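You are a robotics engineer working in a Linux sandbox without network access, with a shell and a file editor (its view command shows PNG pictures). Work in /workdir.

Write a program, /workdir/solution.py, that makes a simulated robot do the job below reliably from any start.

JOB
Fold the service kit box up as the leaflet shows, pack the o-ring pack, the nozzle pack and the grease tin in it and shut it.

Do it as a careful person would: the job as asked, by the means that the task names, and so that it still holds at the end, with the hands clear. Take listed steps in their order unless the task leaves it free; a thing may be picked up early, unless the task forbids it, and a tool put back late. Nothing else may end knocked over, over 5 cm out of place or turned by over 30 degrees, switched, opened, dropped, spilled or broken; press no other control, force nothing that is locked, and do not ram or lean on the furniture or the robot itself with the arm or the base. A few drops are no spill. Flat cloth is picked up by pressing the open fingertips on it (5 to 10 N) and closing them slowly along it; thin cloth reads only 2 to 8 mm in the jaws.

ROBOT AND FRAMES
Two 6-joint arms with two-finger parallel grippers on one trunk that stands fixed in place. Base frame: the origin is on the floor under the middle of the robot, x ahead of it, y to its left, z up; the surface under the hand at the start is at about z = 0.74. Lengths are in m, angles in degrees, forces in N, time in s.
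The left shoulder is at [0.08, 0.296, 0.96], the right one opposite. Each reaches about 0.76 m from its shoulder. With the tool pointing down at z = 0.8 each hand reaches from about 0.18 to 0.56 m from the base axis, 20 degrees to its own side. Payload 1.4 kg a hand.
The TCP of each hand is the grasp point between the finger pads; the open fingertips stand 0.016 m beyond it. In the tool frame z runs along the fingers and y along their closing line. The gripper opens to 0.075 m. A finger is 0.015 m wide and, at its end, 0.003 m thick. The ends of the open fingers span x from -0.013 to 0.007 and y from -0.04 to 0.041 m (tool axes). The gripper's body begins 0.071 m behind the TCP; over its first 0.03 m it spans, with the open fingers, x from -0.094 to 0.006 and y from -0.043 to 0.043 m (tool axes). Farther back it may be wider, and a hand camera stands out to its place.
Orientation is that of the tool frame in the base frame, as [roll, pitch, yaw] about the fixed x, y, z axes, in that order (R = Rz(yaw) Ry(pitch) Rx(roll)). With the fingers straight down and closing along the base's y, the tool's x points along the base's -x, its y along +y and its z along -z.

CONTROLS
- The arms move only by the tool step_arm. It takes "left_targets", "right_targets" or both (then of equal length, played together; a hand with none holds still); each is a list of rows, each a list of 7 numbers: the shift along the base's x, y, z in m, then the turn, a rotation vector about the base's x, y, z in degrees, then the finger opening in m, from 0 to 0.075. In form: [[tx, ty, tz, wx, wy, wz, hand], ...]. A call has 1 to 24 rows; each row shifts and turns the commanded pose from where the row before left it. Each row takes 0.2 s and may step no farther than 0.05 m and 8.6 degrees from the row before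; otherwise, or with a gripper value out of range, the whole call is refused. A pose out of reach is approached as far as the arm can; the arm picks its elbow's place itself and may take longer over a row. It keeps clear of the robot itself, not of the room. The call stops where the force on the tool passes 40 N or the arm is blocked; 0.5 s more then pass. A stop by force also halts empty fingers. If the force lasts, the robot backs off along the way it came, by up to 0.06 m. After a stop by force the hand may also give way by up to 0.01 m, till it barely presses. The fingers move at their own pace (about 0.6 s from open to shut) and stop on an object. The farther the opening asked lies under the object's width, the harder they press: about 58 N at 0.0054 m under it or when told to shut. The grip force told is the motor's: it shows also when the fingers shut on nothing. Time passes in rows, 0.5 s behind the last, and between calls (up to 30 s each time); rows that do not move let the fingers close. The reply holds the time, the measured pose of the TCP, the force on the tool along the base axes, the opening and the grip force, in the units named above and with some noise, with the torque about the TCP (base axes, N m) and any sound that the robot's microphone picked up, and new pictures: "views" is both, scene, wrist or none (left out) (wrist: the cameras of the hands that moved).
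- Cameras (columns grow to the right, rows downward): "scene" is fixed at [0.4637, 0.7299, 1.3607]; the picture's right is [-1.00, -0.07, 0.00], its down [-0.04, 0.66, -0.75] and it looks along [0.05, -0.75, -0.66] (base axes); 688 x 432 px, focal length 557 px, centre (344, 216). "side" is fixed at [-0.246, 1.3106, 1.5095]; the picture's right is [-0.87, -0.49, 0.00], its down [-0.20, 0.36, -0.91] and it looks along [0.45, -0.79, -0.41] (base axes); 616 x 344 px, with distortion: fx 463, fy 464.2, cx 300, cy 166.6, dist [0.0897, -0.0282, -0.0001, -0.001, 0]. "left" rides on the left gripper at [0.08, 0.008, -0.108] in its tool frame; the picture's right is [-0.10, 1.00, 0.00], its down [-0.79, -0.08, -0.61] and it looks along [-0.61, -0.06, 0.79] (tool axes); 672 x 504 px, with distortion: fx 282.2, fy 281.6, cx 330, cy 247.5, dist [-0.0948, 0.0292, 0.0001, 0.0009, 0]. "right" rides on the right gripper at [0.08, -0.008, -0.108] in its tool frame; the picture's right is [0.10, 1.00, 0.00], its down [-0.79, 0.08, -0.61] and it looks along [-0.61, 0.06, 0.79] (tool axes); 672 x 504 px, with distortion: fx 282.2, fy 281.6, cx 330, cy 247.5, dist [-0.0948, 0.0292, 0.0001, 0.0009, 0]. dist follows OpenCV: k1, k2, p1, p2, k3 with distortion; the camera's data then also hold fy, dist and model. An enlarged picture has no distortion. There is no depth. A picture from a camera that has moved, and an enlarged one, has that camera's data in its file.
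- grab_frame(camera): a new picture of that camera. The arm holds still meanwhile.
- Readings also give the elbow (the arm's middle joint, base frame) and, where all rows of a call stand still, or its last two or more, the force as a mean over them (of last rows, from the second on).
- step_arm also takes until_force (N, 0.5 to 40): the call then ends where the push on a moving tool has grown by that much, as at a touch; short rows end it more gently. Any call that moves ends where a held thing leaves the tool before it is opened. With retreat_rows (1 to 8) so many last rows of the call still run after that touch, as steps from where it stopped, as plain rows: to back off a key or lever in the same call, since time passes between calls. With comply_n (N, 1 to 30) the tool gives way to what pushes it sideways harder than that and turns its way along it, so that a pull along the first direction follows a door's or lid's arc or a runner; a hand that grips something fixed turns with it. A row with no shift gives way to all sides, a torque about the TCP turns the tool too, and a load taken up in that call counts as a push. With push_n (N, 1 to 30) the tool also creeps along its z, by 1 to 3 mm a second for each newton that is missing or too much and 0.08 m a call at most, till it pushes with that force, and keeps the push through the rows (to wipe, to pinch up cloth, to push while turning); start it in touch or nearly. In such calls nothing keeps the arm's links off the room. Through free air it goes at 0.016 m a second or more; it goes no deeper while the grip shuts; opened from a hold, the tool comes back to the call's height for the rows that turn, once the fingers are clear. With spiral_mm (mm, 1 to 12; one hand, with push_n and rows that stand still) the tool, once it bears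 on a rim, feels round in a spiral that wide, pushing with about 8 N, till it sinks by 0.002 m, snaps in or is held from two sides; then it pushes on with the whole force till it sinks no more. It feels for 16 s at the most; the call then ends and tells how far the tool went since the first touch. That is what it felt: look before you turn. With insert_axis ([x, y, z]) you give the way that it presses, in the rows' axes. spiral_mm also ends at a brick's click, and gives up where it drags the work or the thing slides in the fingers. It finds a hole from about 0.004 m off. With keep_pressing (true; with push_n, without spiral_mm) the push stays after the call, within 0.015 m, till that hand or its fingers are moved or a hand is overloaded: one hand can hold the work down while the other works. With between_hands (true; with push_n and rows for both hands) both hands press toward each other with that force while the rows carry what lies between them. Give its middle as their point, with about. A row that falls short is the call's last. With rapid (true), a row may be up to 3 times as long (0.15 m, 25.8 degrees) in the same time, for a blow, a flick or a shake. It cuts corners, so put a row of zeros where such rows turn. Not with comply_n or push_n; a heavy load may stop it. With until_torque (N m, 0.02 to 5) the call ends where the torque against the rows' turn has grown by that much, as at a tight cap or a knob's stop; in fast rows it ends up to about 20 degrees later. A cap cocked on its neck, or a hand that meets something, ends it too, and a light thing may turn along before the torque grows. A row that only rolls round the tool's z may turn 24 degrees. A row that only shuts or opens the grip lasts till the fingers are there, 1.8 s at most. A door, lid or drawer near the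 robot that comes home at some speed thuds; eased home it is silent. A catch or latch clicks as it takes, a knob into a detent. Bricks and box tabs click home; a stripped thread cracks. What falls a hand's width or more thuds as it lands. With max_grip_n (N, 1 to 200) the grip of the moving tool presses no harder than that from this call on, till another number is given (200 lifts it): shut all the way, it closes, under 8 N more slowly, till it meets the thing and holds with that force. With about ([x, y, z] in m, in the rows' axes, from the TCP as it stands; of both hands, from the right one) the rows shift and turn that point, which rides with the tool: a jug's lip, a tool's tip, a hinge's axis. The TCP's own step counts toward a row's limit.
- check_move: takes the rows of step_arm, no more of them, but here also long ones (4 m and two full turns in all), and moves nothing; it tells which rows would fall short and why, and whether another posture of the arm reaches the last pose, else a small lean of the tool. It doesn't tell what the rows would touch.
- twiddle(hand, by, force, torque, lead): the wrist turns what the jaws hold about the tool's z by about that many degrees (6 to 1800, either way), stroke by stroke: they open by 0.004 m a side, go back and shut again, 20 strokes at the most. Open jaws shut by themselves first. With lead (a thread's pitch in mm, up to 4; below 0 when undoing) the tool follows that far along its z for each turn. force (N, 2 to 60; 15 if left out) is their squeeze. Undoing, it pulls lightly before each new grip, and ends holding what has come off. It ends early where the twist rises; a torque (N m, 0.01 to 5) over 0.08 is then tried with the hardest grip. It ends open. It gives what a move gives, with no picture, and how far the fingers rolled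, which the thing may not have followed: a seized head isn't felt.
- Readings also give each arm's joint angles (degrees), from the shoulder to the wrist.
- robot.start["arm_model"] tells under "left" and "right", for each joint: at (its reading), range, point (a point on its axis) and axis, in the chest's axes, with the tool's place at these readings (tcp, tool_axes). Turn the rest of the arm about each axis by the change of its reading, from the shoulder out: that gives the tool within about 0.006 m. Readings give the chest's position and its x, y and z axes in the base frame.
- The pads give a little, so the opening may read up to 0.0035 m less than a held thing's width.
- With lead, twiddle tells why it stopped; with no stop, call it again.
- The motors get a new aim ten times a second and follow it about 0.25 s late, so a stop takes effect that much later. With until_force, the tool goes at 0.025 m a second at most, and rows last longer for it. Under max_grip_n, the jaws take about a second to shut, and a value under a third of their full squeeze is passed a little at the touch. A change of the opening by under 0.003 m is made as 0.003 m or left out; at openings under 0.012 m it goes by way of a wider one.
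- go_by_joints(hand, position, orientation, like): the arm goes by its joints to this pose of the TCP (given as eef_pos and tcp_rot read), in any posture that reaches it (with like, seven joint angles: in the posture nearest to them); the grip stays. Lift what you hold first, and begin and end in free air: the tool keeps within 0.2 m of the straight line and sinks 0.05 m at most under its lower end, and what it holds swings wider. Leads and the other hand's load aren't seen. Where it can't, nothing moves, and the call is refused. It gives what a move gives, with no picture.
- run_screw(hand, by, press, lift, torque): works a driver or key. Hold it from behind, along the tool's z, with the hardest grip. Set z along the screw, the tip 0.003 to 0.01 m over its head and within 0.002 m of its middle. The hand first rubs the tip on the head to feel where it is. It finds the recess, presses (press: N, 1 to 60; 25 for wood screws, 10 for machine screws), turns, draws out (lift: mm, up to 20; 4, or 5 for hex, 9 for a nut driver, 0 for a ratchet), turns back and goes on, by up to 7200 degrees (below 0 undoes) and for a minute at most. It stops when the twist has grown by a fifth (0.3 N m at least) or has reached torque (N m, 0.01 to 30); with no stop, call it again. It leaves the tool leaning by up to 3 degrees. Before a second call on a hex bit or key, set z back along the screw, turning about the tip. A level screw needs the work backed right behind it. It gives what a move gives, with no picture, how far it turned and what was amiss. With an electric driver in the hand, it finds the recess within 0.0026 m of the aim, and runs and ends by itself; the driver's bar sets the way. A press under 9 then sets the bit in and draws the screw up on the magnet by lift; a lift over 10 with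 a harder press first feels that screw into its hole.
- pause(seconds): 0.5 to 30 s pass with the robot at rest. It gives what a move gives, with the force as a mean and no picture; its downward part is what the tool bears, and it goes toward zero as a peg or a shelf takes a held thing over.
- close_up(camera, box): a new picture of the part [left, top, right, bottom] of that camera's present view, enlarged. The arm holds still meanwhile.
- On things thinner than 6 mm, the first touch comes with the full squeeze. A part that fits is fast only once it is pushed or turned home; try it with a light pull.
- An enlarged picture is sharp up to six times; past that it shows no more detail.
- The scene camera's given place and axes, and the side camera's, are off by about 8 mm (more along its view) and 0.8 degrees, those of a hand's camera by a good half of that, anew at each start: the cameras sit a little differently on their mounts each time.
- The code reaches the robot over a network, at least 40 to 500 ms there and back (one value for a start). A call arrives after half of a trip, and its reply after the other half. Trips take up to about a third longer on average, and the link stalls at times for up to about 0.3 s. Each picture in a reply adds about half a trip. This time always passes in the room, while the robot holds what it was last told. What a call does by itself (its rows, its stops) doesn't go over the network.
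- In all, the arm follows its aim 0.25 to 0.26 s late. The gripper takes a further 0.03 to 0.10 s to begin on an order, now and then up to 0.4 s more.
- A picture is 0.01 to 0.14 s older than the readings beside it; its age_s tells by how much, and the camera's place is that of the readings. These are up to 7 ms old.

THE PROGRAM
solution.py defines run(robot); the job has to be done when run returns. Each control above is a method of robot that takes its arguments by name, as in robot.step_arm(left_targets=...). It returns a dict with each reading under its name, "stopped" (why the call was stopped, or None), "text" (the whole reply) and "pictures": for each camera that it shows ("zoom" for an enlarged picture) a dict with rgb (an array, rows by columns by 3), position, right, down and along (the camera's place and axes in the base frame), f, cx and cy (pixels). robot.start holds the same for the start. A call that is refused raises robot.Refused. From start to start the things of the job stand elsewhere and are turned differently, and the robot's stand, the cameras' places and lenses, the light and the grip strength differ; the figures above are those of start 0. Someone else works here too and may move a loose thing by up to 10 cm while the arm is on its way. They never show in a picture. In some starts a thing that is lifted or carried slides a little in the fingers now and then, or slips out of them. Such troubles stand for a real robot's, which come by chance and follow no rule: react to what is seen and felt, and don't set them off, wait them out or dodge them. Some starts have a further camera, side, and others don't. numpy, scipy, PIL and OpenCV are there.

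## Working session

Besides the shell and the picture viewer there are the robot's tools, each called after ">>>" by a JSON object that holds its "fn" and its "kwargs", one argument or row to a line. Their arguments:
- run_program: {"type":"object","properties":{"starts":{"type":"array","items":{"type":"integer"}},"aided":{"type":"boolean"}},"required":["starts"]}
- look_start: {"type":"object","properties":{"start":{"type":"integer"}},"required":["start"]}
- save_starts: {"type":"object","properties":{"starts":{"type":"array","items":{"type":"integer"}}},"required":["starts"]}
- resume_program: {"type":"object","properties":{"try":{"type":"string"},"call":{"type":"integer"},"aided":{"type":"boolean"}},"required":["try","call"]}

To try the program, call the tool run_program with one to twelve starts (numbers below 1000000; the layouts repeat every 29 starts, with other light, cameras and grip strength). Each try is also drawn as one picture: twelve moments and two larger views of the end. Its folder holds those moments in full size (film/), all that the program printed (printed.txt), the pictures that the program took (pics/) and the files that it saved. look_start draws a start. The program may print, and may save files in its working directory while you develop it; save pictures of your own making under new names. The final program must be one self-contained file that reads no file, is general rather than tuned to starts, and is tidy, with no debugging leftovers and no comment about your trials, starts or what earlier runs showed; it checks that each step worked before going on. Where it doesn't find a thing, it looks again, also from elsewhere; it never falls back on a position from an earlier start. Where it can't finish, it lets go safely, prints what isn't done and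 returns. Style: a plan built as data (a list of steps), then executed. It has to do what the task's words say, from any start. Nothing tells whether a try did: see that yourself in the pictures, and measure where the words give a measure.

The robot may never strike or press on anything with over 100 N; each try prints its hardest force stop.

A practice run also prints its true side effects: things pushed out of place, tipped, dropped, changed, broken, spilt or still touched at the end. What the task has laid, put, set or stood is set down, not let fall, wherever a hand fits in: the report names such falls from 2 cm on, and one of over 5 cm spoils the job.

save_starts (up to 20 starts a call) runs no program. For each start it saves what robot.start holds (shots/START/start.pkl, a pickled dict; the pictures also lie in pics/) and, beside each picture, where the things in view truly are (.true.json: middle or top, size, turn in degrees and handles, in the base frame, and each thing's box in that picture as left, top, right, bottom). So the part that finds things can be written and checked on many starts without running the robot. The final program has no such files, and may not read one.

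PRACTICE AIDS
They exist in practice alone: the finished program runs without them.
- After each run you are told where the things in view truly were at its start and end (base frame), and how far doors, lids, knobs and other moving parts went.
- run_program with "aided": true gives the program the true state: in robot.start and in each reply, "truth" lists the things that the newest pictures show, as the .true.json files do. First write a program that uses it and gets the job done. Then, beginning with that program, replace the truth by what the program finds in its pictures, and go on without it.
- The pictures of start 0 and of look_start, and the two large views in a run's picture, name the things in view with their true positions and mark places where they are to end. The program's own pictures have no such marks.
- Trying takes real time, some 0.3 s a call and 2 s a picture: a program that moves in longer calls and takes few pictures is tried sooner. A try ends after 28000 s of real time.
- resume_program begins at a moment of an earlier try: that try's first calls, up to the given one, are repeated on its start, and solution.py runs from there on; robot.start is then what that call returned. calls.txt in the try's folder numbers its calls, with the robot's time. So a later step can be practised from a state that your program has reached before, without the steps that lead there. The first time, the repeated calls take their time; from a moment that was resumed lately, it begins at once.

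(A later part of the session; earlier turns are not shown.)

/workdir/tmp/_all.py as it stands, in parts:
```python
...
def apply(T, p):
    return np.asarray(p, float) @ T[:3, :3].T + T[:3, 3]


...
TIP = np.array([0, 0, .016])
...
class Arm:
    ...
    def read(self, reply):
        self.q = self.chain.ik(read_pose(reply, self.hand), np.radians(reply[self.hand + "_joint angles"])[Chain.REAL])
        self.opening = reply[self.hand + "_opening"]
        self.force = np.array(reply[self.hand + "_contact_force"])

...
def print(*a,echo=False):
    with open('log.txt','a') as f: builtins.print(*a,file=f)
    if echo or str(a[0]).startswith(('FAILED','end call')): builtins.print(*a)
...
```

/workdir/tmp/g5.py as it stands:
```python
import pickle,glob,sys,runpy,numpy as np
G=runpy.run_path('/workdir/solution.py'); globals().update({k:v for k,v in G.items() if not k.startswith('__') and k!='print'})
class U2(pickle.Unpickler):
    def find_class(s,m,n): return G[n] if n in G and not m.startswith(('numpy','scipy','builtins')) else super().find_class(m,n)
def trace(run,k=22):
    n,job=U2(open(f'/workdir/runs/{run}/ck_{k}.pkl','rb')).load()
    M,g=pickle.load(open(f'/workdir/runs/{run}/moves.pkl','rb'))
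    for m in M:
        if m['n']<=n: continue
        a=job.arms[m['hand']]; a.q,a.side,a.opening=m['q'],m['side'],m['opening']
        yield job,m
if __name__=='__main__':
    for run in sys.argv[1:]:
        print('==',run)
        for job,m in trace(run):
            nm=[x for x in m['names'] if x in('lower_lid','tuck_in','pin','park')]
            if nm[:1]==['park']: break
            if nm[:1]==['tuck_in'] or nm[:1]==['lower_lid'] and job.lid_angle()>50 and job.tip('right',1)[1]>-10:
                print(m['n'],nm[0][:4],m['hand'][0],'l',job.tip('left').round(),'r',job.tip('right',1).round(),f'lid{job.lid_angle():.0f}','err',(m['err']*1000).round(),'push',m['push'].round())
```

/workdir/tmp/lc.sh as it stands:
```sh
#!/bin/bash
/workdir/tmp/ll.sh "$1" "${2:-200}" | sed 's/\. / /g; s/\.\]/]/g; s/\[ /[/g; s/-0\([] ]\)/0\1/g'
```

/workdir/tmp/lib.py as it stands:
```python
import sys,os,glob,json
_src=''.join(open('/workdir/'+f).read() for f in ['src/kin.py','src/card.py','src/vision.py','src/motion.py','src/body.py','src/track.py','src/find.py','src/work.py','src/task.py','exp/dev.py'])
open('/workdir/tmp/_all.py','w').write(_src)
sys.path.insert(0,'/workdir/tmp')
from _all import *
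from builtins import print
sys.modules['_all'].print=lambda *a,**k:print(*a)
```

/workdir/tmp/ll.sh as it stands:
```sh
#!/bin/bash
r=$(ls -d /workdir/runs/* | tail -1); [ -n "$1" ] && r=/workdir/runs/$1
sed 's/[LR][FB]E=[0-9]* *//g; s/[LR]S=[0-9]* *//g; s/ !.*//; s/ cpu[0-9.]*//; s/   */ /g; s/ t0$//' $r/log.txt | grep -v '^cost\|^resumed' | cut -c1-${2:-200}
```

>>> {"fn": "run_program", "kwargs": {
  "starts": [22,27,51,56],
  "aided": true
}}

```text
start 22: the program ran to its end; ended at 424 s after 242 calls; force stops 0; side effects: none; picture: runs/110_start22/film.png
truly, at the start (base frame, m): service kit box middle [0.418, -0.103, 0.741], turned 55.0 degrees; o-ring pack middle [0.374, 0.195, 0.749], turned 84.0 degrees; service kit box inside top [0.416, -0.102, 0.743], turned 55.0 degrees; nozzle pack middle [0.535, -0.342, 0.749], turned 38.0 degrees; grease tin middle [0.417, -0.396, 0.749], turned -169.0 degrees; service kit box lid middle [0.271, -0.001, 0.741], turned to -0.0 degrees (shut 90.0, open 0.0); service kit box lid flap middle [0.204, 0.045, 0.741], turned to 0.0 degrees (shut 90.0, open 0.0); service kit box back wall middle [0.342, -0.05, 0.741], turned to -0.0 degrees (shut 90.0, open 0.0); service kit box left lid wing middle [0.212, -0.081, 0.741], turned to 0.0 degrees (shut 90.0, open 0.0); service kit box right lid wing middle [0.325, 0.082, 0.741], turned to 0.0 degrees (shut 90.0, open 0.0); service kit box left front ear middle [0.433, -0.246, 0.741], turned to -0.0 degrees (shut 90.0, open 0.0); service kit box left side middle [0.355, -0.192, 0.741], turned to 0.0 degrees (shut 90.0, open 0.0); service kit box left back ear middle [0.281, -0.14, 0.741], turned to 0.0 degrees (shut 90.0, open 0.0); service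 kit box right back ear middle [0.405, 0.039, 0.741], turned to 0.0 degrees (shut 90.0, open 0.0); service kit box right side middle [0.48, -0.013, 0.741], turned to 0.0 degrees (shut 90.0, open 0.0); service kit box front wall middle [0.493, -0.155, 0.741], turned to -0.0 degrees (shut 90.0, open 0.0)
truly, at the end (base frame, m): service kit box middle [0.37, 0.012, 0.742], turned -84.0 degrees; o-ring pack middle [0.513, 0.269, 0.749], turned 3.0 degrees; service kit box inside top [0.372, 0.012, 0.743], turned -84.0 degrees; nozzle pack middle [0.535, -0.342, 0.749], turned 38.0 degrees; grease tin middle [0.417, -0.396, 0.749], turned -169.0 degrees; service kit box right front ear middle [0.287, -0.106, 0.742], turned to 0.4 degrees (shut 90.0, open 0.0); service kit box left front ear middle [0.265, 0.11, 0.742], turned to 0.5 degrees (shut 90.0, open 0.0); service kit box left side middle [0.359, 0.12, 0.741], turned to -0.0 degrees (shut 90.0, open 0.0); service kit box right side middle [0.381, -0.097, 0.741], turned to -0.0 degrees (shut 90.0, open 0.0); service kit box left back ear middle [0.449, 0.129, 0.742], turned to 1.2 degrees (shut 90.0, open 0.0); folded work t-shirt middle [0.429, 0.453, 0.769], turned -89.0 degrees; service kit box wall top middle [0.253, 0.0, 0.742], turned to -0.0 degrees (shut 90.0, open 0.0); service kit box front wall middle [0.279, 0.002, 0.742], turned to 0.1 degrees (shut 90.0, open 0.0); service kit box inner wall middle [0.228, -0.003, 0.742], turned to -0.0 degrees (shut 90.0, open 0.0); service kit box right back ear middle [0.472, -0.087, 0.742], turned to 1.4 degrees (shut 90.0, open 0.0); folded work t-shirt middle [0.436, 0.456, 0.749], turned -91.0 degrees
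truly, parts that move: service kit box lid turns from 90 (shut) to 0 (open) degrees: -0 at the start, -0 to 0.1 on the way, -0 at the end; service kit box lid flap turns from 90 (shut) to 0 (open) degrees: 0 at the start, 0 to 1.2 on the way, 1.1 at the end; service kit box back wall turns from 90 (shut) to 0 (open) degrees: -0 at the start, -0.1 to -0 on the way, 0 at the end; service kit box left lid wing turns from 90 (shut) to 0 (open) degrees: 0 at the start, 0 to 1.4 on the way, 1.3 at the end; service kit box right lid wing turns from 90 (shut) to 0 (open) degrees: 0 at the start, 0 to 1.4 on the way, 1.2 at the end; service kit box left front ear turns from 90 (shut) to 0 (open) degrees: -0 at the start, -0 to 0.5 on the way, 0.5 at the end; service kit box left side turns from 90 (shut) to 0 (open) degrees: 0 at the start, -0.1 to 0.7 on the way, -0 at the end; service kit box left back ear turns from 90 (shut) to 0 (open) degrees: 0 at the start, 0 to 1.2 on the way, 1.2 at the end
end call 241 real491

start 27: the program ran to its end; ended at 519 s after 246 calls; force stops 0; side effects: none; picture: runs/110_start27/film.png
truly, at the start (base frame, m): service kit box middle [0.492, -0.016, 0.741], turned 97.0 degrees; o-ring pack middle [0.367, 0.171, 0.749], turned 141.0 degrees; service kit box inside top [0.491, -0.016, 0.743], turned 97.0 degrees; nozzle pack middle [0.536, -0.361, 0.749], turned 149.0 degrees; grease tin middle [0.425, -0.223, 0.749], turned 165.0 degrees; adjusting knob middle [0.455, -0.62, 0.853], turned -90.0 degrees; service kit box right lid wing middle [0.301, 0.061, 0.741], turned to 0.0 degrees (shut 90.0, open 0.0); service kit box right back ear middle [0.389, 0.082, 0.741], turned to 0.0 degrees (shut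 90.0, open 0.0); service kit box lid middle [0.315, -0.037, 0.741], turned to 0.0 degrees (shut 90.0, open 0.0); service kit box back wall middle [0.401, -0.027, 0.741], turned to -0.0 degrees (shut 90.0, open 0.0); service kit box right side middle [0.48, 0.092, 0.741], turned to 0.0 degrees (shut 90.0, open 0.0); service kit box lid flap middle [0.234, -0.046, 0.741], turned to 0.0 degrees (shut 90.0, open 0.0); scrap dish middle [0.335, -0.77, 0.752], turned -90.0 degrees; service kit box left lid wing middle [0.324, -0.135, 0.741], turned to 0.0 degrees (shut 90.0, open 0.0); service kit box left back ear middle [0.414, -0.135, 0.741], turned to 0.0 degrees (shut 90.0, open 0.0); service kit box right front ear middle [0.573, 0.103, 0.741], turned to -0.0 degrees (shut 90.0, open 0.0)
truly, at the end (base frame, m): service kit box middle [0.415, 0.033, 0.742], turned -142.0 degrees; o-ring pack middle [0.513, 0.257, 0.749], turned -180.0 degrees; service kit box inside top [0.416, 0.032, 0.743], turned -142.0 degrees; nozzle pack middle [0.536, -0.361, 0.749], turned 149.0 degrees; grease tin middle [0.437, -0.299, 0.749], turned 166.0 degrees; service kit box inner wall middle [0.328, 0.146, 0.742], turned to -0.0 degrees (shut 90.0, open 0.0); service kit box wall top middle [0.343, 0.126, 0.742], turned to -0.0 degrees (shut 90.0, open 0.0); service kit box front wall middle [0.359, 0.106, 0.742], turned to 0.2 degrees (shut 90.0, open 0.0); service kit box right back ear middle [0.385, -0.105, 0.742], turned to 0.5 degrees (shut 90.0, open 0.0); service kit box right lid wing middle [0.448, -0.17, 0.742], turned to 0.9 degrees (shut 90.0, open 0.0); service kit box left front ear middle [0.444, 0.175, 0.742], turned to 0.3 degrees (shut 90.0, open 0.0); service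 kit box right front ear middle [0.271, 0.041, 0.742], turned to 0.1 degrees (shut 90.0, open 0.0); service kit box right side middle [0.329, -0.034, 0.742], turned to 0.5 degrees (shut 90.0, open 0.0); service kit box left side middle [0.502, 0.1, 0.742], turned to 0.4 degrees (shut 90.0, open 0.0); folded work t-shirt middle [0.429, 0.503, 0.769], turned -89.0 degrees; service kit box back wall middle [0.471, -0.039, 0.742], turned to -0.0 degrees (shut 90.0, open 0.0)
truly, parts that move: service kit box right lid wing turns from 90 (shut) to 0 (open) degrees: 0 at the start, 0 to 0.9 on the way, 0.9 at the end; service kit box right back ear turns from 90 (shut) to 0 (open) degrees: 0 at the start, 0 to 0.5 on the way, 0.5 at the end; service kit box lid turns from 90 (shut) to 0 (open) degrees: 0 at the start, 0 to 0.1 on the way, 0 at the end; service kit box back wall turns from 90 (shut) to 0 (open) degrees: -0 at the start, -0.1 to -0 on the way, -0 at the end; service kit box right side turns from 90 (shut) to 0 (open) degrees: 0 at the start, 0 to 0.5 on the way, 0.5 at the end; service kit box lid flap turns from 90 (shut) to 0 (open) degrees: 0 at the start, 0 to 0.7 on the way, 0.6 at the end; service kit box left lid wing turns from 90 (shut) to 0 (open) degrees: 0 at the start, 0 to 0.7 on the way, 0.7 at the end; service kit box left back ear turns from 90 (shut) to 0 (open) degrees: 0 at the start, 0 to 0.4 on the way, 0.4 at the end
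FAILED lay the blank straight cannot lay the blank straight

start 51: the program ran to its end; ended at 388 s after 246 calls; force stops 0; side effects: none; picture: runs/110_start51/film.png
truly, at the start (base frame, m): service kit box middle [0.418, -0.103, 0.741], turned 55.0 degrees; o-ring pack middle [0.374, 0.195, 0.749], turned 84.0 degrees; service kit box inside top [0.416, -0.102, 0.743], turned 55.0 degrees; nozzle pack middle [0.535, -0.342, 0.749], turned 38.0 degrees; grease tin middle [0.417, -0.396, 0.749], turned -169.0 degrees; service kit box lid middle [0.271, -0.001, 0.741], turned to -0.0 degrees (shut 90.0, open 0.0); service kit box left side middle [0.355, -0.192, 0.741], turned to 0.0 degrees (shut 90.0, open 0.0); service kit box lid flap middle [0.204, 0.045, 0.741], turned to 0.0 degrees (shut 90.0, open 0.0); service kit box right lid wing middle [0.325, 0.082, 0.741], turned to 0.0 degrees (shut 90.0, open 0.0); service kit box left front ear middle [0.433, -0.246, 0.741], turned to -0.0 degrees (shut 90.0, open 0.0); service kit box back wall middle [0.342, -0.05, 0.741], turned to -0.0 degrees (shut 90.0, open 0.0); service kit box left lid wing middle [0.212, -0.081, 0.741], turned to 0.0 degrees (shut 90.0, open 0.0); service kit box left back ear middle [0.281, -0.14, 0.741], turned to 0.0 degrees (shut 90.0, open 0.0); service kit box right back ear middle [0.405, 0.039, 0.741], turned to 0.0 degrees (shut 90.0, open 0.0); service kit box front wall middle [0.493, -0.155, 0.741], turned to -0.0 degrees (shut 90.0, open 0.0); service kit box wall top middle [0.514, -0.17, 0.741], turned to -0.0 degrees (shut 90.0, open 0.0)
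truly, at the end (base frame, m): service kit box middle [0.373, 0.013, 0.742], turned -86.0 degrees; o-ring pack middle [0.513, 0.272, 0.749], turned 2.0 degrees; service kit box inside top [0.375, 0.013, 0.743], turned -86.0 degrees; nozzle pack middle [0.535, -0.342, 0.749], turned 38.0 degrees; grease tin middle [0.417, -0.396, 0.749], turned -169.0 degrees; service kit box right front ear middle [0.286, -0.102, 0.742], turned to 0.3 degrees (shut 90.0, open 0.0); service kit box left front ear middle [0.272, 0.116, 0.742], turned to 0.4 degrees (shut 90.0, open 0.0); service kit box left side middle [0.366, 0.122, 0.742], turned to -0.0 degrees (shut 90.0, open 0.0); service kit box right side middle [0.38, -0.096, 0.741], turned to -0.0 degrees (shut 90.0, open 0.0); folded work t-shirt middle [0.429, 0.453, 0.769], turned -89.0 degrees; service kit box left back ear middle [0.457, 0.128, 0.742], turned to 0.9 degrees (shut 90.0, open 0.0); service kit box right back ear middle [0.471, -0.09, 0.742], turned to 1.3 degrees (shut 90.0, open 0.0); service kit box front wall middle [0.282, 0.007, 0.742], turned to 0.1 degrees (shut 90.0, open 0.0); service kit box wall top middle [0.256, 0.006, 0.742], turned to -0.0 degrees (shut 90.0, open 0.0); folded work t-shirt middle [0.436, 0.456, 0.749], turned -91.0 degrees; service kit box inner wall middle [0.231, 0.004, 0.742], turned to -0.0 degrees (shut 90.0, open 0.0)
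truly, parts that move: service kit box lid turns from 90 (shut) to 0 (open) degrees: -0 at the start, -0 to 0.1 on the way, -0 at the end; service kit box left side turns from 90 (shut) to 0 (open) degrees: 0 at the start, -0.1 to 0.6 on the way, -0 at the end; service kit box lid flap turns from 90 (shut) to 0 (open) degrees: 0 at the start, 0 to 1.1 on the way, 1 at the end; service kit box right lid wing turns from 90 (shut) to 0 (open) degrees: 0 at the start, 0 to 1.4 on the way, 1.3 at the end; service kit box left front ear turns from 90 (shut) to 0 (open) degrees: -0 at the start, -0 to 0.4 on the way, 0.4 at the end; service kit box back wall turns from 90 (shut) to 0 (open) degrees: -0 at the start, -0.1 to -0 on the way, 0 at the end; service kit box left lid wing turns from 90 (shut) to 0 (open) degrees: 0 at the start, 0 to 1.4 on the way, 1.4 at the end; service kit box left back ear turns from 90 (shut) to 0 (open) degrees: 0 at the start, 0 to 0.9 on the way, 0.9 at the end
end call 245 real465

start 56: the program ran to its end; ended at 491 s after 293 calls; force stops 0; side effects: none; picture: runs/110_start56/film.png
truly, at the start (base frame, m): service kit box middle [0.492, -0.016, 0.741], turned 97.0 degrees; o-ring pack middle [0.367, 0.171, 0.749], turned 141.0 degrees; service kit box inside top [0.491, -0.016, 0.743], turned 97.0 degrees; nozzle pack middle [0.536, -0.361, 0.749], turned 149.0 degrees; grease tin middle [0.425, -0.223, 0.749], turned 165.0 degrees; service kit box right lid wing middle [0.301, 0.061, 0.741], turned to 0.0 degrees (shut 90.0, open 0.0); service kit box lid middle [0.315, -0.037, 0.741], turned to 0.0 degrees (shut 90.0, open 0.0); service kit box lid flap middle [0.234, -0.046, 0.741], turned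 to 0.0 degrees (shut 90.0, open 0.0); service kit box right back ear middle [0.389, 0.082, 0.741], turned to 0.0 degrees (shut 90.0, open 0.0); service kit box left lid wing middle [0.324, -0.135, 0.741], turned to 0.0 degrees (shut 90.0, open 0.0); service kit box back wall middle [0.401, -0.027, 0.741], turned to -0.0 degrees (shut 90.0, open 0.0); service kit box left back ear middle [0.414, -0.135, 0.741], turned to 0.0 degrees (shut 90.0, open 0.0); service kit box right side middle [0.48, 0.092, 0.741], turned to 0.0 degrees (shut 90.0, open 0.0); service kit box left side middle [0.505, -0.124, 0.741], turned to 0.0 degrees (shut 90.0, open 0.0); service kit box right front ear middle [0.573, 0.103, 0.741], turned to -0.0 degrees (shut 90.0, open 0.0); service kit box left front ear middle [0.599, -0.114, 0.741], turned to -0.0 degrees (shut 90.0, open 0.0)
truly, at the end (base frame, m): service kit box middle [0.373, 0.004, 0.742], turned -99.0 degrees; o-ring pack middle [0.509, 0.256, 0.749], turned 180.0 degrees; service kit box inside top [0.375, 0.004, 0.743], turned -99.0 degrees; nozzle pack middle [0.536, -0.361, 0.749], turned 149.0 degrees; grease tin middle [0.439, -0.299, 0.749], turned 165.0 degrees; service kit box left front ear middle [0.297, 0.126, 0.742], turned to 0.3 degrees (shut 90.0, open 0.0); service kit box right front ear middle [0.263, -0.089, 0.742], turned to 0.5 degrees (shut 90.0, open 0.0); service kit box right side middle [0.356, -0.104, 0.741], turned to -0.0 degrees (shut 90.0, open 0.0); service kit box left side middle [0.39, 0.112, 0.741], turned to -0.0 degrees (shut 90.0, open 0.0); service kit box right back ear middle [0.446, -0.118, 0.742], turned to 1.1 degrees (shut 90.0, open 0.0); service kit box inner wall middle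 [0.232, 0.026, 0.742], turned to -0.0 degrees (shut 90.0, open 0.0); service kit box wall top middle [0.257, 0.022, 0.742], turned to -0.0 degrees (shut 90.0, open 0.0); service kit box front wall middle [0.282, 0.018, 0.742], turned to 0.1 degrees (shut 90.0, open 0.0); service kit box left back ear middle [0.48, 0.097, 0.742], turned to 1.0 degrees (shut 90.0, open 0.0); folded work t-shirt middle [0.429, 0.503, 0.769], turned -89.0 degrees; service kit box right lid wing middle [0.537, -0.122, 0.742], turned to 1.0 degrees (shut 90.0, open 0.0)
truly, parts that move: service kit box right lid wing turns from 90 (shut) to 0 (open) degrees: 0 at the start, 0 to 1 on the way, 1 at the end; service kit box lid turns from 90 (shut) to 0 (open) degrees: 0 at the start, 0 to 0.1 on the way, 0 at the end; service kit box lid flap turns from 90 (shut) to 0 (open) degrees: 0 at the start, 0 to 0.8 on the way, 0.8 at the end; service kit box right back ear turns from 90 (shut) to 0 (open) degrees: 0 at the start, 0 to 1.1 on the way, 1.1 at the end; service kit box left lid wing turns from 90 (shut) to 0 (open) degrees: 0 at the start, 0 to 1.2 on the way, 1.1 at the end; service kit box back wall turns from 90 (shut) to 0 (open) degrees: -0 at the start, -0.1 to 0.1 on the way, 0 at the end; service kit box left back ear turns from 90 (shut) to 0 (open) degrees: 0 at the start, 0 to 1 on the way, 1 at the end; service kit box right side turns from 90 (shut) to 0 (open) degrees: 0 at the start, -0.1 to 0.6 on the way, -0 at the end
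FAILED lay the blank straight cannot lay the blank straight
```

```bash
cd /workdir; for s in 22 27 51 56; do echo == $s; tmp/lc.sh 110_start$s 130 | cut -c1-150; done
```

```text
== 22
[0] find the blank call 0 real0
 survey [4, 4] [0, 0] []
 surveyed t41 trust0.00 box[418.5 -117.2] 143.3 || off[-0.5 14.2] 1.9 true: 
[1] find the things to pack call 27 real48
 o-ring pack [386 184 740] 83
 nozzle pack [528 -361 740] 37
 grease tin [408 -411 740] 0
[2] lay the blank straight call 30 real52
 > clear the blank's way
 o-ring pack [385 182 740] 83
 held o-r o43.9 at [-10.7 -0.9 4.2] yaw3 tilt0
 held o-r o43.9 at [-10.3 -0.4 3.3] yaw2 tilt1
 look49 t73 trust0.99 box[418.5 -117.6] 143.3 || off[-0.5 14.6] 1.9 true: 
 look65 t104 trust1.00 box[428 -87.3] 122.8 || off[-2 15.3] 2.0 true: 
 look80 t135 trust1.00 box[423.8 -87.4] 106.8 || off[-1.8 15.4] 1.8 true: 
 look97 t169 trust1.00 box[417 -87.8] 93.2 || off[-2 14.8] 2.0 true: 
 look112 t202 trust1.00 box[407.7 -89.2] 76.6 || off[-1.7 15.2] 1.9 true: 
 look126 t232 trust1.00 box[391.2 -80.7] 53.9 || off[-1.2 13.7] 2.1 true: 
 look143 t264 trust1.00 box[379.7 -69.8] 39.2 || off[-1.7 13.8] 2.1 true: 
 look163 t299 trust1.00 box[372.9 -2.4] 6.4 || off[-3.9 13.4] 2.3 true: 
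 look180 t328 trust1.00 box[373.9 -1.3] 4.2 || off[-3.9 13.3] 2.1 true: 
 look199 t359 trust1.00 box[374 -1.3] 3.9 || off[-4 13.3] 1.9 true: 
[3] calibrate close to the blank call 199 real422
 survey [12, 12] [1, 1] []
 surveyed t419 trust1.00 box[370.1 -1.3] 4.0 || off[-0.1 13.3] 1.7 true: 
 look241 t419 trust1.00 box[370 -1.3] 4.0 || off[0 13.3] 1.7 true: 
end call 241 real491
== 27
[0] find the blank call 0 real0
 survey [4, 4] [0, 0] []
 surveyed t45 trust0.00 box[497.8 -19.1] -174.0 || off[-5.8 3.1] 0.4 true: 
[1] find the things to pack call 27 real53
 o-ring pack [374 170 740] 140
 nozzle pack [540 -366 740] 147
 grease tin [430 -225 740] 0
[2] lay the blank straight call 30 real56
 > clear the blank's way
 o-ring pack [376 170 740] 140
 held o-r o43.5 at [-3.3 -2.9 4.2] yaw0 tilt0
 held o-r o43.7 at [-5.1 -1.5 0.5] yaw0 tilt0
 look52 t82 trust0.99 box[497.8 -19 ] -174.0 || off[-5.8 3 ] 0.3 true: 
 > clear the blank's way
 grease tin [430 -226 740] 0
 held gre o45.0 at [-0.4 2.2 1.9] yaw-15 tilt0
 held gre o45.0 at [-0.1 1.8 1.3] yaw-14 tilt1
 look76 t118 trust0.99 box[497.6 -18.7] -174.0 || off[-5.6 2.7] 0.3 true: 
 look90 t149 trust0.99 box[497.3 10.5] -153.7 || off[-6.3 3.5] 0.5 true: 
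 look102 t178 trust0.99 box[489.2 25.1] -138.7 || off[-5.2 2.9] 0.8 true: 
 look117 t211 trust0.99 box[482.7 33.1] -127.6 || off[-5.7 2.9] 0.7 true: 
 look131 t244 trust0.99 box[477.7 38.3] -119.6 || off[-5.7 2.7] 0.7 true: 
 look145 t277 trust0.99 box[473.5 39.9] -113.4 || off[-5.5 2.1] 0.4 true: 
 look159 t310 trust0.99 box[470.4 42.8] -107.6 || off[-5.4 2.2] 0.8 true: 
 look171 t341 trust0.99 box[466 43.5] -102.0 || off[-6 2.5] 0.5 true: 
 look183 t372 trust1.00 box[460.8 45.4] -95.0 WT=-3 || off[-5.8 2.6] 0.4 true: WT=-0
 look198 t406 trust1.00 box[452.4 44 ] -86.2 WT=-3 IW=3 || off[-5.4 2 ] 0.8 true: IW=0 WT=-0
 look215 t444 trust0.99 box[443.1 42.5] -76.6 IW=3 || off[-5.1 2.5] 0.5 true: IW=-0
 look229 t477 trust1.00 box[432 37.6] -64.7 || off[-5 2.4] 0.8 true: 
 look244 t512 trust1.00 box[420.1 31.4] -52.8 || off[-5.1 1.6] 0.5 true: 
FAILED lay the blank straight cannot lay the blank straight
== 51
[0] find the blank call 0 real0
 survey [4, 4] [0, 0] []
 surveyed t35 trust0.00 box[415.8 -117.6] 143.5 || off[2.2 14.6] 1.7 true: 
[1] find the things to pack call 27 real43
 o-ring pack [382 182 740] 83
 nozzle pack [526 -362 740] 37
 grease tin [407 -412 740] 0
[2] lay the blank straight call 30 real46
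 > clear the blank's way
 o-ring pack [383 181 740] 82
 held o-r o43.5 at [-11.1 -0.2 2.4] yaw2 tilt0
 held o-r o43.5 at [-12.8 2.4 -1.4] yaw2 tilt0
 look54 t67 trust1.00 box[415.8 -117.6] 143.5 || off[2.2 14.6] 1.7 true: 
 look70 t96 trust1.00 box[426.8 -89 ] 121.5 || off[1.2 16 ] 1.7 true: 
 look87 t125 trust1.00 box[423.4 -88.4] 105.7 || off[1.6 15.4] 1.8 true: 
 look101 t154 trust0.99 box[420 -87.9] 94.4 || off[1 15.9] 1.9 true: 
 look119 t187 trust0.99 box[414.9 -88.2] 80.3 || off[1.1 15.2] 1.6 true: 
 look133 t216 trust0.99 box[403.9 -84.9] 64.4 || off[1.1 14.9] 1.9 true: 
 look153 t250 trust1.00 box[397 -78.6] 50.3 || off[2 14.6] 2.0 true: 
 look168 t277 trust1.00 box[385.6 -69.9] 36.9 IW=3 || off[1.4 13.9] 2.0 true: IW=-0
 look186 t307 trust1.00 box[370.5 -4.3] 5.1 || off[-0.5 13.3] 1.8 true: 
 look203 t334 trust1.00 box[374.4 -0.3] 1.8 || off[-1.4 13.3] 1.6 true: 
[3] calibrate close to the blank call 203 real403
 survey [12, 12] [1, 1] []
 surveyed t385 trust1.00 box[372.1 -0.5] 1.7 || off[0.9 13.5] 1.8 true: 
 look245 t385 trust1.00 box[372.2 -0.5] 1.7 || off[0.8 13.5] 1.8 true: 
end call 245 real465
== 56
[0] find the blank call 0 real0
 survey [4, 4] [0, 0] []
 surveyed t35 trust0.00 box[500 -18.3] -173.9 || off[-8 2.3] 0.2 true: 
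[1] find the things to pack call 27 real43
 o-ring pack [375 171 740] 140
 nozzle pack [543 -365 740] 148
 grease tin [432 -225 740] 0
[2] lay the blank straight call 30 real46
 > clear the blank's way
 o-ring pack [376 171 740] 140
 held o-r o0.0 at [61.2 -11.3 1.9] yaw0 tilt0
Trouble while trying to clear the blank's way: the o-ring pack is not held properly
 look49 t62 trust0.99 box[499.9 -18 ] -173.9 || off[-7.9 2 ] 0.2 true: 
 > clear the blank's way
 o-ring pack [442 159 740] 140
 held o-r o43.5 at [-4.5 1 5.2] yaw0 tilt0
 held o-r o43.5 at [-7.3 0 3.1] yaw0 tilt0
 look70 t89 trust0.99 box[499.9 -17.9] -173.9 || off[-7.9 1.9] 0.2 true: 
 > clear the blank's way
 grease tin [432 -226 740] 0
 held gre o45.2 at [2.6 2.5 4 ] yaw-15 tilt0
 held gre o45.2 at [4.3 3 3.1] yaw-15 tilt0
 look95 t118 trust0.99 box[499.5 -18.1] -173.9 || off[-7.5 2.1] 0.2 true: 
 look110 t146 trust0.99 box[494.3 15.7] -149.0 || off[-7.3 2.3] 0.4 true: 
 look125 t175 trust0.99 box[486.6 30.9] -133.1 || off[-7.6 2.1] 0.5 true: 
 look142 t205 trust0.99 box[480 37.1] -120.7 || off[-8 1.9] 0.6 true: 
 look158 t236 trust0.99 box[475.5 40.9] -112.4 || off[-7.5 1.1] 0.7 true: 
 look171 t264 trust0.99 box[469.2 43.7] -103.1 || off[-7.2 1.3] 0.4 true: 
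 look188 t296 trust1.00 box[459.2 45.4] -92.4 || off[-7.2 1.6] 0.7 true: 
 look205 t328 trust1.00 box[448 44.9] -80.3 || off[-7 1.1] 0.7 true: 
 look222 t360 trust1.00 box[434.7 40.3] -67.4 || off[-6.7 0.7] 0.4 true: 
 look238 t391 trust1.00 box[422.4 35.3] -55.6 || off[-7.4 0.7] 0.4 true: 
 look254 t423 trust1.00 box[413.2 26.5] -46.0 || off[-6.2 1.5] 0.6 true: 
 look274 t456 trust1.00 box[405.7 21.2] -39.5 || off[-6.7 0.8] 0.5 true: 
 look290 t485 trust1.00 box[379.2 2.5] -9.3 || off[-6.2 1.5] 0.7 true: 
FAILED lay the blank straight cannot lay the blank straight
```

View /workdir/runs/110_start27/film.png

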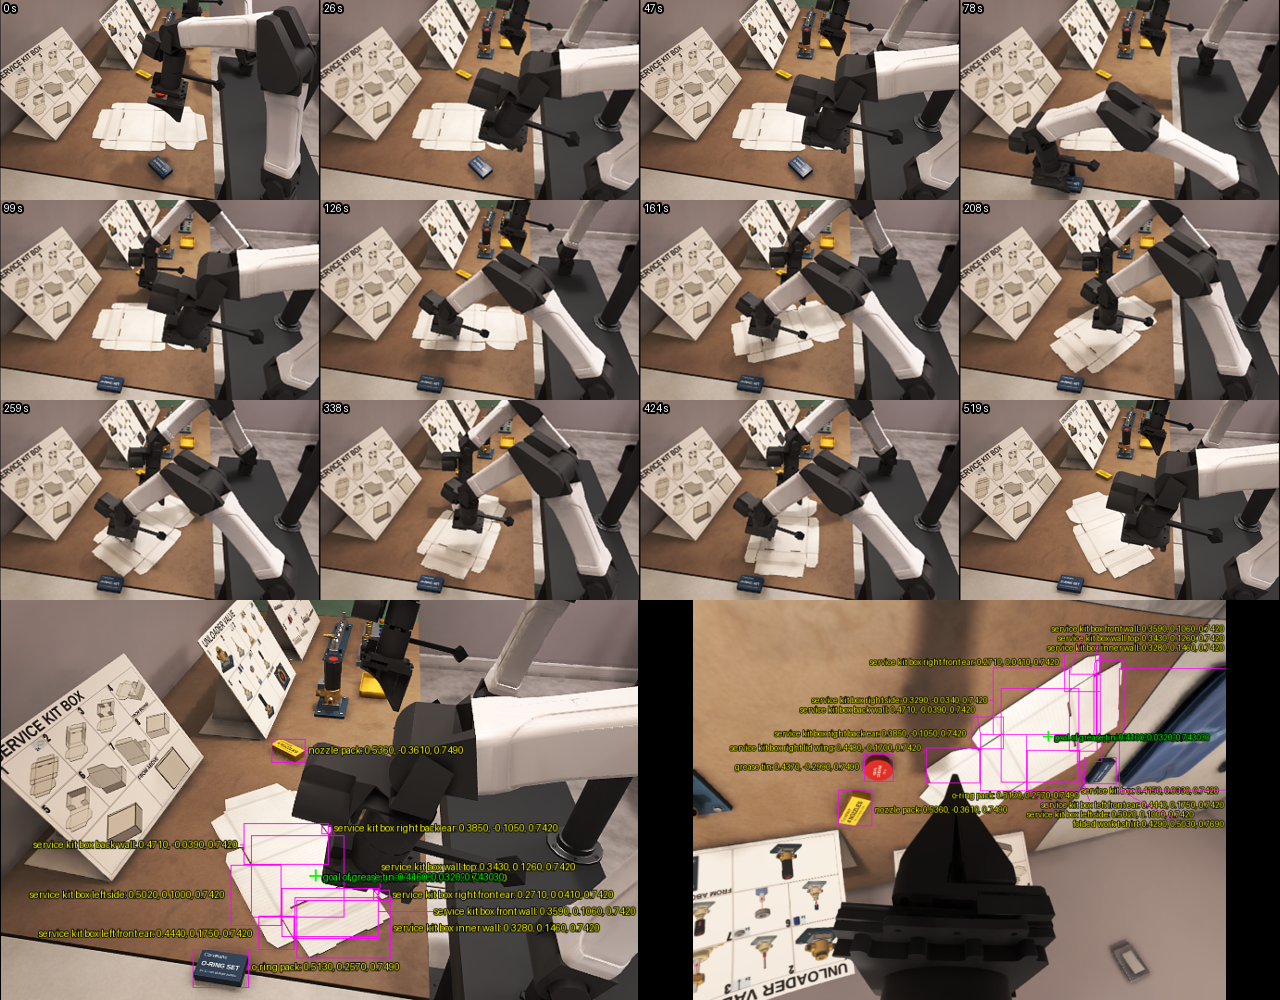

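```bash
cd /workdir/tmp; cat > b2.py <<'E'
from g5 import *
run=sys.argv[1]
for job,m in trace(run,2):
    if 'slide' in m['names'][:1]:
        a=job.arms[m['hand']]
        print(m['n'],m['hand'][0],(apply(a.T,TIP)*1000).round(),'err',(m['err']*1000).round(),'push',m['push'].round(),'F',m['force'].round())
E
python3 b2.py 110_start27 | head -48; python3 b2.py 110_start22 | tail -24; sed -n 76,135p ../runs/110_start27/calls.txt | tr '\n' ';'
```

```text
83 l [482.  39. 743.] err [-3.  3. -0.] push [ 0.  0. -2.] F [-10.   4.   7.]
83 r [396. -89. 743.] err [-1. -3. -0.] push [ 0.  0. -2.] F [ 1. -1.  6.]
84 l [482.  41. 741.] err [-3.  5. -2.] push [  0.   0. -11.] F [-9.  6. 16.]
84 r [396. -89. 741.] err [-1. -4. -2.] push [  0.   0. -11.] F [ 2. -1. 15.]
85 l [393.  48. 739.] err [17. 12. -4.] push [ -4.  -0. -11.] F [11.  1.  7.]
85 r [435. -91. 741.] err [-29.  -5.  -2.] push [  4.  -0. -11.] F [-12.  -4.  17.]
86 l [395.  50. 781.] err [2. 2. 1.] push [0. 0. 0.] F [-1. -1. -4.]
86 r [435. -92. 779.] err [ 0. -1. -1.] push [0. 0. 0.] F [-0.  1. -3.]
95 l [487.  48. 743.] err [-3.  2. -0.] push [ 0.  0. -2.] F [-2.  1.  7.]
95 r [400. -78. 743.] err [-2. -3. -0.] push [ 0.  0. -2.] F [0. 0. 7.]
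96 l [486.  50. 741.] err [-4.  4. -2.] push [  0.   0. -11.] F [ 0.  1. 17.]
96 r [400. -79. 741.] err [-2. -4. -2.] push [  0.   0. -11.] F [5. 2. 7.]
97 l [398.  49. 739.] err [22. 13. -4.] push [ -4.  -0. -11.] F [11.  0.  8.]
97 r [432. -89. 741.] err [-32.  -3.  -2.] push [  4.  -1. -11.] F [-13.  -3.  16.]
98 l [400.  49. 782.] err [2. 0. 2.] push [0. 0. 0.] F [ 0. -1. -4.]
98 r [433. -89. 781.] err [ 1. -0.  1.] push [0. 0. 0.] F [-1.  0. -4.]
110 l [489.  52. 743.] err [-1.  4. -0.] push [ 0.  0. -2.] F [0. 2. 6.]
110 r [400. -75. 743.] err [-3. -2. -0.] push [ 0.  0. -2.] F [ 0. -1.  6.]
111 l [488.  54. 741.] err [-2.  6. -2.] push [  0.   0. -11.] F [ 0.  4. 17.]
111 r [400. -77. 741.] err [-2. -4. -2.] push [  0.   0. -11.] F [-2. -1. 14.]
112 l [395.  49. 739.] err [19. 13. -4.] push [ -4.  -0. -11.] F [11.  1.  6.]
112 r [430. -88. 741.] err [-34.  -2.  -2.] push [  4.  -1. -11.] F [-14.  -3.  16.]
113 l [396.  50. 781.] err [1. 1. 1.] push [0. 0. 0.] F [-1. -0. -5.]
113 r [431. -90. 781.] err [ 2. -1.  1.] push [0. 0. 0.] F [-1.  1. -3.]
124 l [488.  51. 743.] err [-3.  2.  0.] push [ 0.  0. -2.] F [-1.  3.  8.]
124 r [402. -77. 743.] err [-2. -4. -0.] push [ 0.  0. -2.] F [ 2. -1.  8.]
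125 l [488.  53. 741.] err [-4.  4. -2.] push [  0.   0. -11.] F [-9.  5. 15.]
125 r [402. -78. 741.] err [-2. -5. -2.] push [  0.   0. -11.] F [-7. -5. 14.]
126 l [396.  49. 739.] err [20. 14. -4.] push [ -4.  -0. -11.] F [10.  2.  7.]
126 r [431. -88. 741.] err [-33.  -2.  -2.] push [  4.  -1. -11.] F [-13.  -2.  16.]
127 l [399.  50. 783.] err [2. 0. 3.] push [0. 0. 0.] F [ 1.  0. -4.]
127 r [434. -88. 781.] err [3. 0. 1.] push [0. 0. 0.] F [ 3.  1. -4.]
138 l [490.  52. 743.] err [-4.  3.  0.] push [ 0.  0. -2.] F [2. 1. 8.]
138 r [404. -75. 743.] err [-1. -2. -0.] push [ 0.  0. -2.] F [ 1. -1.  6.]
139 l [490.  54. 741.] err [-3.  4. -2.] push [  0.   0. -11.] F [-8.  3. 15.]
139 r [404. -75. 741.] err [-2. -3. -2.] push [  0.   0. -11.] F [ 2. -2. 16.]
140 l [394.  49. 739.] err [18. 14. -4.] push [ -4.  -1. -11.] F [10.  1.  6.]
140 r [430. -88. 741.] err [-34.  -2.  -2.] push [  4.  -1. -11.] F [-12.  -4.  15.]
141 l [396.  50. 780.] err [2. 0. 0.] push [0. 0. 0.] F [-1. -1. -4.]
141 r [431. -88. 780.] err [ 1. -0.  0.] push [0. 0. 0.] F [-1.  0. -3.]
152 l [493.  51. 743.] err [-2.  2.  0.] push [ 0.  0. -2.] F [-8.  3.  6.]
152 r [405. -76. 743.] err [-3. -3. -0.] push [ 0.  0. -2.] F [ 3. -1.  8.]
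153 l [493.  53. 741.] err [-2.  4. -2.] push [  0.   0. -11.] F [-9.  5. 16.]
153 r [405. -78. 741.] err [-2. -5. -2.] push [  0.   0. -11.] F [-7. -3. 15.]
154 l [396.  49. 739.] err [20. 13. -4.] push [ -4.  -0. -11.] F [11.  2.  6.]
154 r [431. -87. 741.] err [-33.  -2.  -2.] push [  4.  -1. -11.] F [-14.  -2.  15.]
155 l [397.  51. 780.] err [0. 2. 0.] push [0. 0. 0.] F [-1. -1. -3.]
155 r [431. -90. 780.] err [ 0. -2. -0.] push [0. 0. 0.] F [-1. -0. -4.]
156 l [306.   6. 745.] err [-0.  1.  2.] push [ 0.  0. -2.] F [-0. -1. 10.]
156 r [ 435. -161.  743.] err [-4. -4.  0.] push [ 0.  0. -2.] F [-3. -1.  7.]
157 l [306.   7. 744.] err [0. 2. 1.] push [  0.   0. -11.] F [-4.  3. 16.]
157 r [ 434. -162.  741.] err [-4. -5. -2.] push [  0.   0. -11.] F [-1. -2. 15.]
158 l [362. 109. 744.] err [-12.  -6.   1.] push [  2.   4. -11.] F [-10.  -4.  12.]
158 r [ 359. -101.  743.] err [ 4. -7. -0.] push [ -4.   3. -11.] F [ 7. -1.  8.]
159 l [361. 111. 781.] err [-1.  1.  1.] push [0. 0. 0.] F [-1. -1. -3.]
159 r [ 361. -102.  780.] err [ 2. -1.  0.] push [0. 0. 0.] F [-1. -1. -5.]
173 l [347. 104. 745.] err [-4.  3.  2.] push [ 0.  0. -2.] F [-3. -1.  9.]
173 r [ 370. -112.  744.] err [-5. -4.  1.] push [ 0.  0. -2.] F [-0. -1.  8.]
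174 l [347. 104. 744.] err [-5.  3.  1.] push [  0.   0. -11.] F [-7.  3. 15.]
174 r [ 370. -113.  742.] err [-5. -5. -1.] push [  0.   0. -11.] F [ 1. -1. 16.]
175 l [354. 107. 744.] err [-19.   0.   1.] push [  4.   1. -11.] F [-12.  -1.  15.]
175 r [ 363. -110.  743.] err [ 4. -8. -0.] push [ -4.   1. -11.] F [ 9. -2.  8.]
176 l [354. 107. 781.] err [-0.  0.  1.] push [0. 0. 0.] F [-0.  0. -5.]
176 r [ 365. -112.  781.] err [ 2. -1.  1.] push [0. 0. 0.] F [ 1.  0. -4.]
192 l [355. 104. 744.] err [-1.  1.  1.] push [ 0.  0. -2.] F [-6.  0.  6.]
192 r [ 367. -109.  744.] err [-4. -2.  1.] push [ 0.  0. -2.] F [-0. -1.  8.]
193 l [354. 104. 744.] err [-2.  2.  1.] push [  0.   0. -11.] F [-6.  3. 16.]
193 r [ 367. -110.  742.] err [-4. -3. -1.] push [  0.   0. -11.] F [ 3. -1. 15.]
194 l [357. 105. 744.] err [-16.  -2.   1.] push [  4.   1. -11.] F [-12.   0.  14.]
194 r [ 363. -108.  743.] err [ 4. -6. -0.] push [ -4.   1. -11.] F [ 9. -1.  7.]
195 l [358. 106. 780.] err [0. 1. 0.] push [0. 0. 0.] F [ 0. -1. -4.]
195 r [ 364. -109.  781.] err [ 1. -1.  1.] push [0. 0. 0.] F [-0. -1. -4.]
76 119.6 s close_up;77 123.9 s step_arm;78 126.1 s step_arm;79 127.3 s step_arm;80 130.5 s step_arm;81 132.7 s step_arm;82 133.9 s step_arm;83 136.2 s step_arm;84 137.9 s step_arm;85 142.8 s step_arm;86 145.8 s step_arm;87 149.1 s step_arm;88 149.4 s close_up;89 150.0 s close_up;90 150.6 s close_up;91 155.8 s step_arm;92 157.9 s step_arm;93 160.9 s step_arm;94 163.0 s step_arm;95 165.1 s step_arm;96 166.8 s step_arm;97 171.7 s step_arm;98 174.8 s step_arm;99 178.1 s step_arm;100 178.4 s close_up;101 179.0 s close_up;102 179.5 s close_up;103 184.8 s step_arm;104 186.9 s step_arm;105 188.2 s step_arm;106 191.2 s step_arm;107 193.3 s step_arm;108 194.6 s step_arm;109 195.8 s step_arm;110 198.1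 s step_arm;111 199.8 s step_arm;112 204.8 s step_arm;113 207.8 s step_arm;114 211.1 s step_arm;115 211.5 s close_up;116 212.1 s close_up;117 212.7 s close_up;118 219.3 s step_arm;119 221.3 s step_arm;120 222.6 s step_arm;121 225.8 s step_arm;122 227.8 s step_arm;123 229.1 s step_arm;124 231.5 s step_arm;125 233.2 s step_arm;126 238.1 s step_arm;127 241.0 s step_arm;128 244.3 s step_arm;129 244.6 s close_up;130 245.2 s close_up;131 245.7 s close_up;132 252.2 s step_arm;133 254.3 s step_arm;134 255.5 s step_arm;135 258.8 s step_arm;
```

```bash
cd /workdir/runs; for d in 094_start* 095_start*; do python3 - $d <<'E'
import sys,re
L=open(sys.argv[1]+'/log.txt').read().split('[2] lay')
if len(L)>1:
    s=L[0]+L[1].split('\n[')[0]
    out=[]
    for m in re.finditer(r'box\[ *([\d.]+) +(-?[\d.]+) *\] (-?[\d.]+)',s):
        t=f'{float(m[1])-375:.0f},{float(m[2]):.0f},{float(m[3]):.1f}'
        out.append(t)
    print(sys.argv[1][9:],' | '.join(out))
E
done; cat ../tmp/dry3.py | head -50; sed -n 1,80p ../tmp/dry.py
```

```text
0 82,113,4.5 | 82,112,4.5 | 82,113,4.5 | 82,113,4.5 | 81,112,4.5 | 16,20,0.7 | -2,-4,-0.4
11 5,19,12.7 | 5,19,12.7 | 2,4,4.2 | -0,-0,1.1
12 71,-154,-15.1 | 71,-154,-15.0 | 27,-52,-6.3 | 2,1,0.3
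19 -1,108,23.0 | -1,108,23.0 | -1,108,23.0 | 1,5,4.1 | 1,2,2.2
2 -4,-1,-4.1 | -4,-0,-3.6
33 -80,-30,10.7 | -80,-30,10.7 | 2,-5,3.3
42 -2,-102,22.0 | -2,-102,22.0 | -3,-10,2.6
45 79,-35,23.6 | 3,-2,4.5 | 2,0,1.7
46 -83,-2,12.5 | -83,-2,12.5 | 5,-8,6.0 | 2,0,1.7
5 2,38,3.6 | 2,-2,0.3
7 17,97,15.9 | 18,96,15.9 | 4,2,1.9
8 45,-87,-16.3 | 46,-87,-16.2 | 5,-1,-0.8
30 46,-52,8.9 | 3,-0,2.3
32 -39,-46,-18.9 | -3,-3,-5.3 | -4,0,-2.6
34 2,35,3.6 | 2,-1,0.6
35 91,-42,15.0 | -1,-0,4.5 | -1,0,0.3
37 44,-88,-16.5 | 45,-88,-16.4 | 4,1,-0.2
38 75,66,27.9 | 76,65,27.8 | 76,65,27.8 | 4,-2,8.2 | 2,1,1.9
39 -54,54,6.9 | -55,55,6.9 | -54,55,6.9 | 3,4,5.1 | 2,1,2.2
40 7,17,12.7 | 7,18,12.7 | 0,0,2.3
43 69,-76,-18.8 | 3,5,-5.8 | 2,-1,-2.2
44 74,-85,-17.3 | -0,6,-3.5
47 -30,67,12.1 | -30,67,12.1 | -2,4,0.7
71 -1,-102,22.3 | -1,-102,22.3 | -2,-0,1.3
"""Dry run of the slide on all layouts, and the spots."""
import dry2
from dry2 import *
from lay3 import things
for k in range(20):
    n,job=U(open('/workdir/runs/055_start12/ck_3.pkl','rb')).load(); job.rig.robot=Robot(); job.box=Box(truth_box(list(things(k).values())))
    for a in job.arms.values(): a.aim_known=True
    try: job.straighten()
    except Trouble as e: print(e)
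    LOG.pop('table',0); dry.rep(None,None,f'{k} {job.box.T[:2,3]*1000} {yaw_of(job.box.T):.0f}')
"""Offline dry run: python dry.py exp/eNN.py  (kinematics and clearances only)"""
import sys
from lib import *
import _all as A
from scipy.spatial import ConvexHull
def hull(part):
    h=ConvexHull(part); e={tuple(sorted((a,b))) for s in h.simplices for a,b in ((s[0],s[1]),(s[1],s[2]),(s[0],s[2]))}
    pts=np.vstack([np.linspace(part[a],part[b],int(np.linalg.norm(part[a]-part[b])/.012)+2) for a,b in e])
    return h.equations,pts,part.mean(0),np.linalg.norm(part-part.mean(0),axis=1).max()
def gap(a,b):
    if np.linalg.norm(a[2]-b[2])>a[3]+b[3]+.08: return .08
    return min((b[1]@a[0][:,:3].T+a[0][:,3]).max(1).min(),(a[1]@b[0][:,:3].T+b[0][:,3]).max(1).min())
NAMES=['rail','body','stalk','cam']+['f+']*4+['b+']+['f-']*4+['b-']+['upper','fore','wrist','w2']
LOG={}; PAIRS=[]; SKIP=False
def note(k,v,what):
    if k not in LOG or v<LOG[k][0]: LOG[k]=(v,what)
def check(rig):
    P={h:arm_parts(a) for h,a in rig.arms.items()}; H={h:[hull(p) for p in P[h]] for h in P}
    for i,a in enumerate(H['left']):
        for j,b in enumerate(H['right']): note('arms',gap(a,b),NAMES[i]+'/'+NAMES[j])
    for h in P:
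        for n,p in zip(NAMES,P[h]):
            if n[0]!='f' or n=='fore': note('table',p[:,2].min()-TABLE,h+n)
            if n not in('upper','fore'):
                s=hull(p)[1]; d=np.hypot(np.maximum(s[:,0]-.145,0),np.maximum(s[:,2]-.83,0))
                note('board',d.min()-(.022 if n not in('cam','stalk') else .005),h+n)
        a=rig.arms[h]; room=np.degrees(np.minimum(a.q-a.chain.limits[:,0],a.chain.limits[:,1]-a.q)); note('joint '+h,room.min()/1000,room.argmin()+1)
class Robot:
    Refused=Exception
    def __init__(s,start=None): s.start=start
    def pause(s,**k): return dict(text='',stopped=None)
    def grab_frame(s,**k): return dict(text='',stopped=None,truth=[])
def move(self,paths,speed=.1,**o):
    dense={h:self.arms[h].steps_along(w,speed) for h,w in paths.items()}
    plans={h:self.arms[h].rows_along(w) for h,w in dense.items()}
    n=max(map(len,dense.values()))
    for k in range(n):
        for h,d in dense.items():
            a=self.arms[h]; w=d[min(k,len(d)-1)]; a.side=np.zeros(6); a.q=a.joints_for(w.T,a.q); a.opening=a.grip=w.opening; a.push=w.push; note('lean '+h,.025-np.linalg.norm(difference(a.T,w.T)[3:])*.0573,'')
        if k%3==0 or k==n-1:
            check(self)
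            if not SKIP:
                q={h:a.q for h,a in self.arms.items()}
                for a in self.arms.values():
                    e=a.chain.jacobian(a.q)[1][:3].T@a.push/a.STIFFNESS; a.q=a.q+e/max(np.abs(e).max()/a.MOST_LEAD,1)
                H={h:[hull(p) for p in arm_parts(a)] for h,a in self.arms.items()}
                g,w=min((gap(a,b),NAMES[i]+'/'+NAMES[j]) for i,a in enumerate(H['left']) for j,b in enumerate(H['right'])); note('aims',g,w)
                PAIRS.append((getattr(A,'STEP',0),g,w,{h:(a.chain.fk(a.q),a.opening) for h,a in self.arms.items()}))
                for h in q: self.arms[h].q=q[h]
    for h in paths: self.arms[h].aim=self.arms[h].chain.fk(self.arms[h].q)
    A.CLOCK=getattr(A,'CLOCK',0)+n*.2+1.2
    return True
def grip(self,h,o,**k): self.arms[h].grip=o; self.arms[h].opening=max(o,.002)
def rep(rig,box,tag,*a,**k):
    print(tag,' '.join(f'{k}={25-v*1000 if k[:4]=="lean" else v*1000:.0f}({w})' for k,(v,w) in LOG.items() if v<(.012 if k[0]=="j" else .05 if k in("arms","aims") else .0245))); LOG.clear()
A.Rig.reset=lambda s,h,T:None; A.Rig.take=lambda s,r:r; A.Rig.move=move; A.Rig.grip=grip; A.rep=rep; A.save=lambda *a:None; A.zoom=lambda *a:None; A.handzoom=A.zoom; A.tbox=lambda rig,box,*a,**k:box; A.DRY=True
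if hasattr(A,'Folder'): A.Folder.look=lambda self,*a,**k:None
if __name__=='__main__':
    exec(open('/workdir/'+sys.argv[1]).read(),A.__dict__); A.run(Robot()); rep(None,None,'end'); print('time',A.CLOCK)
```

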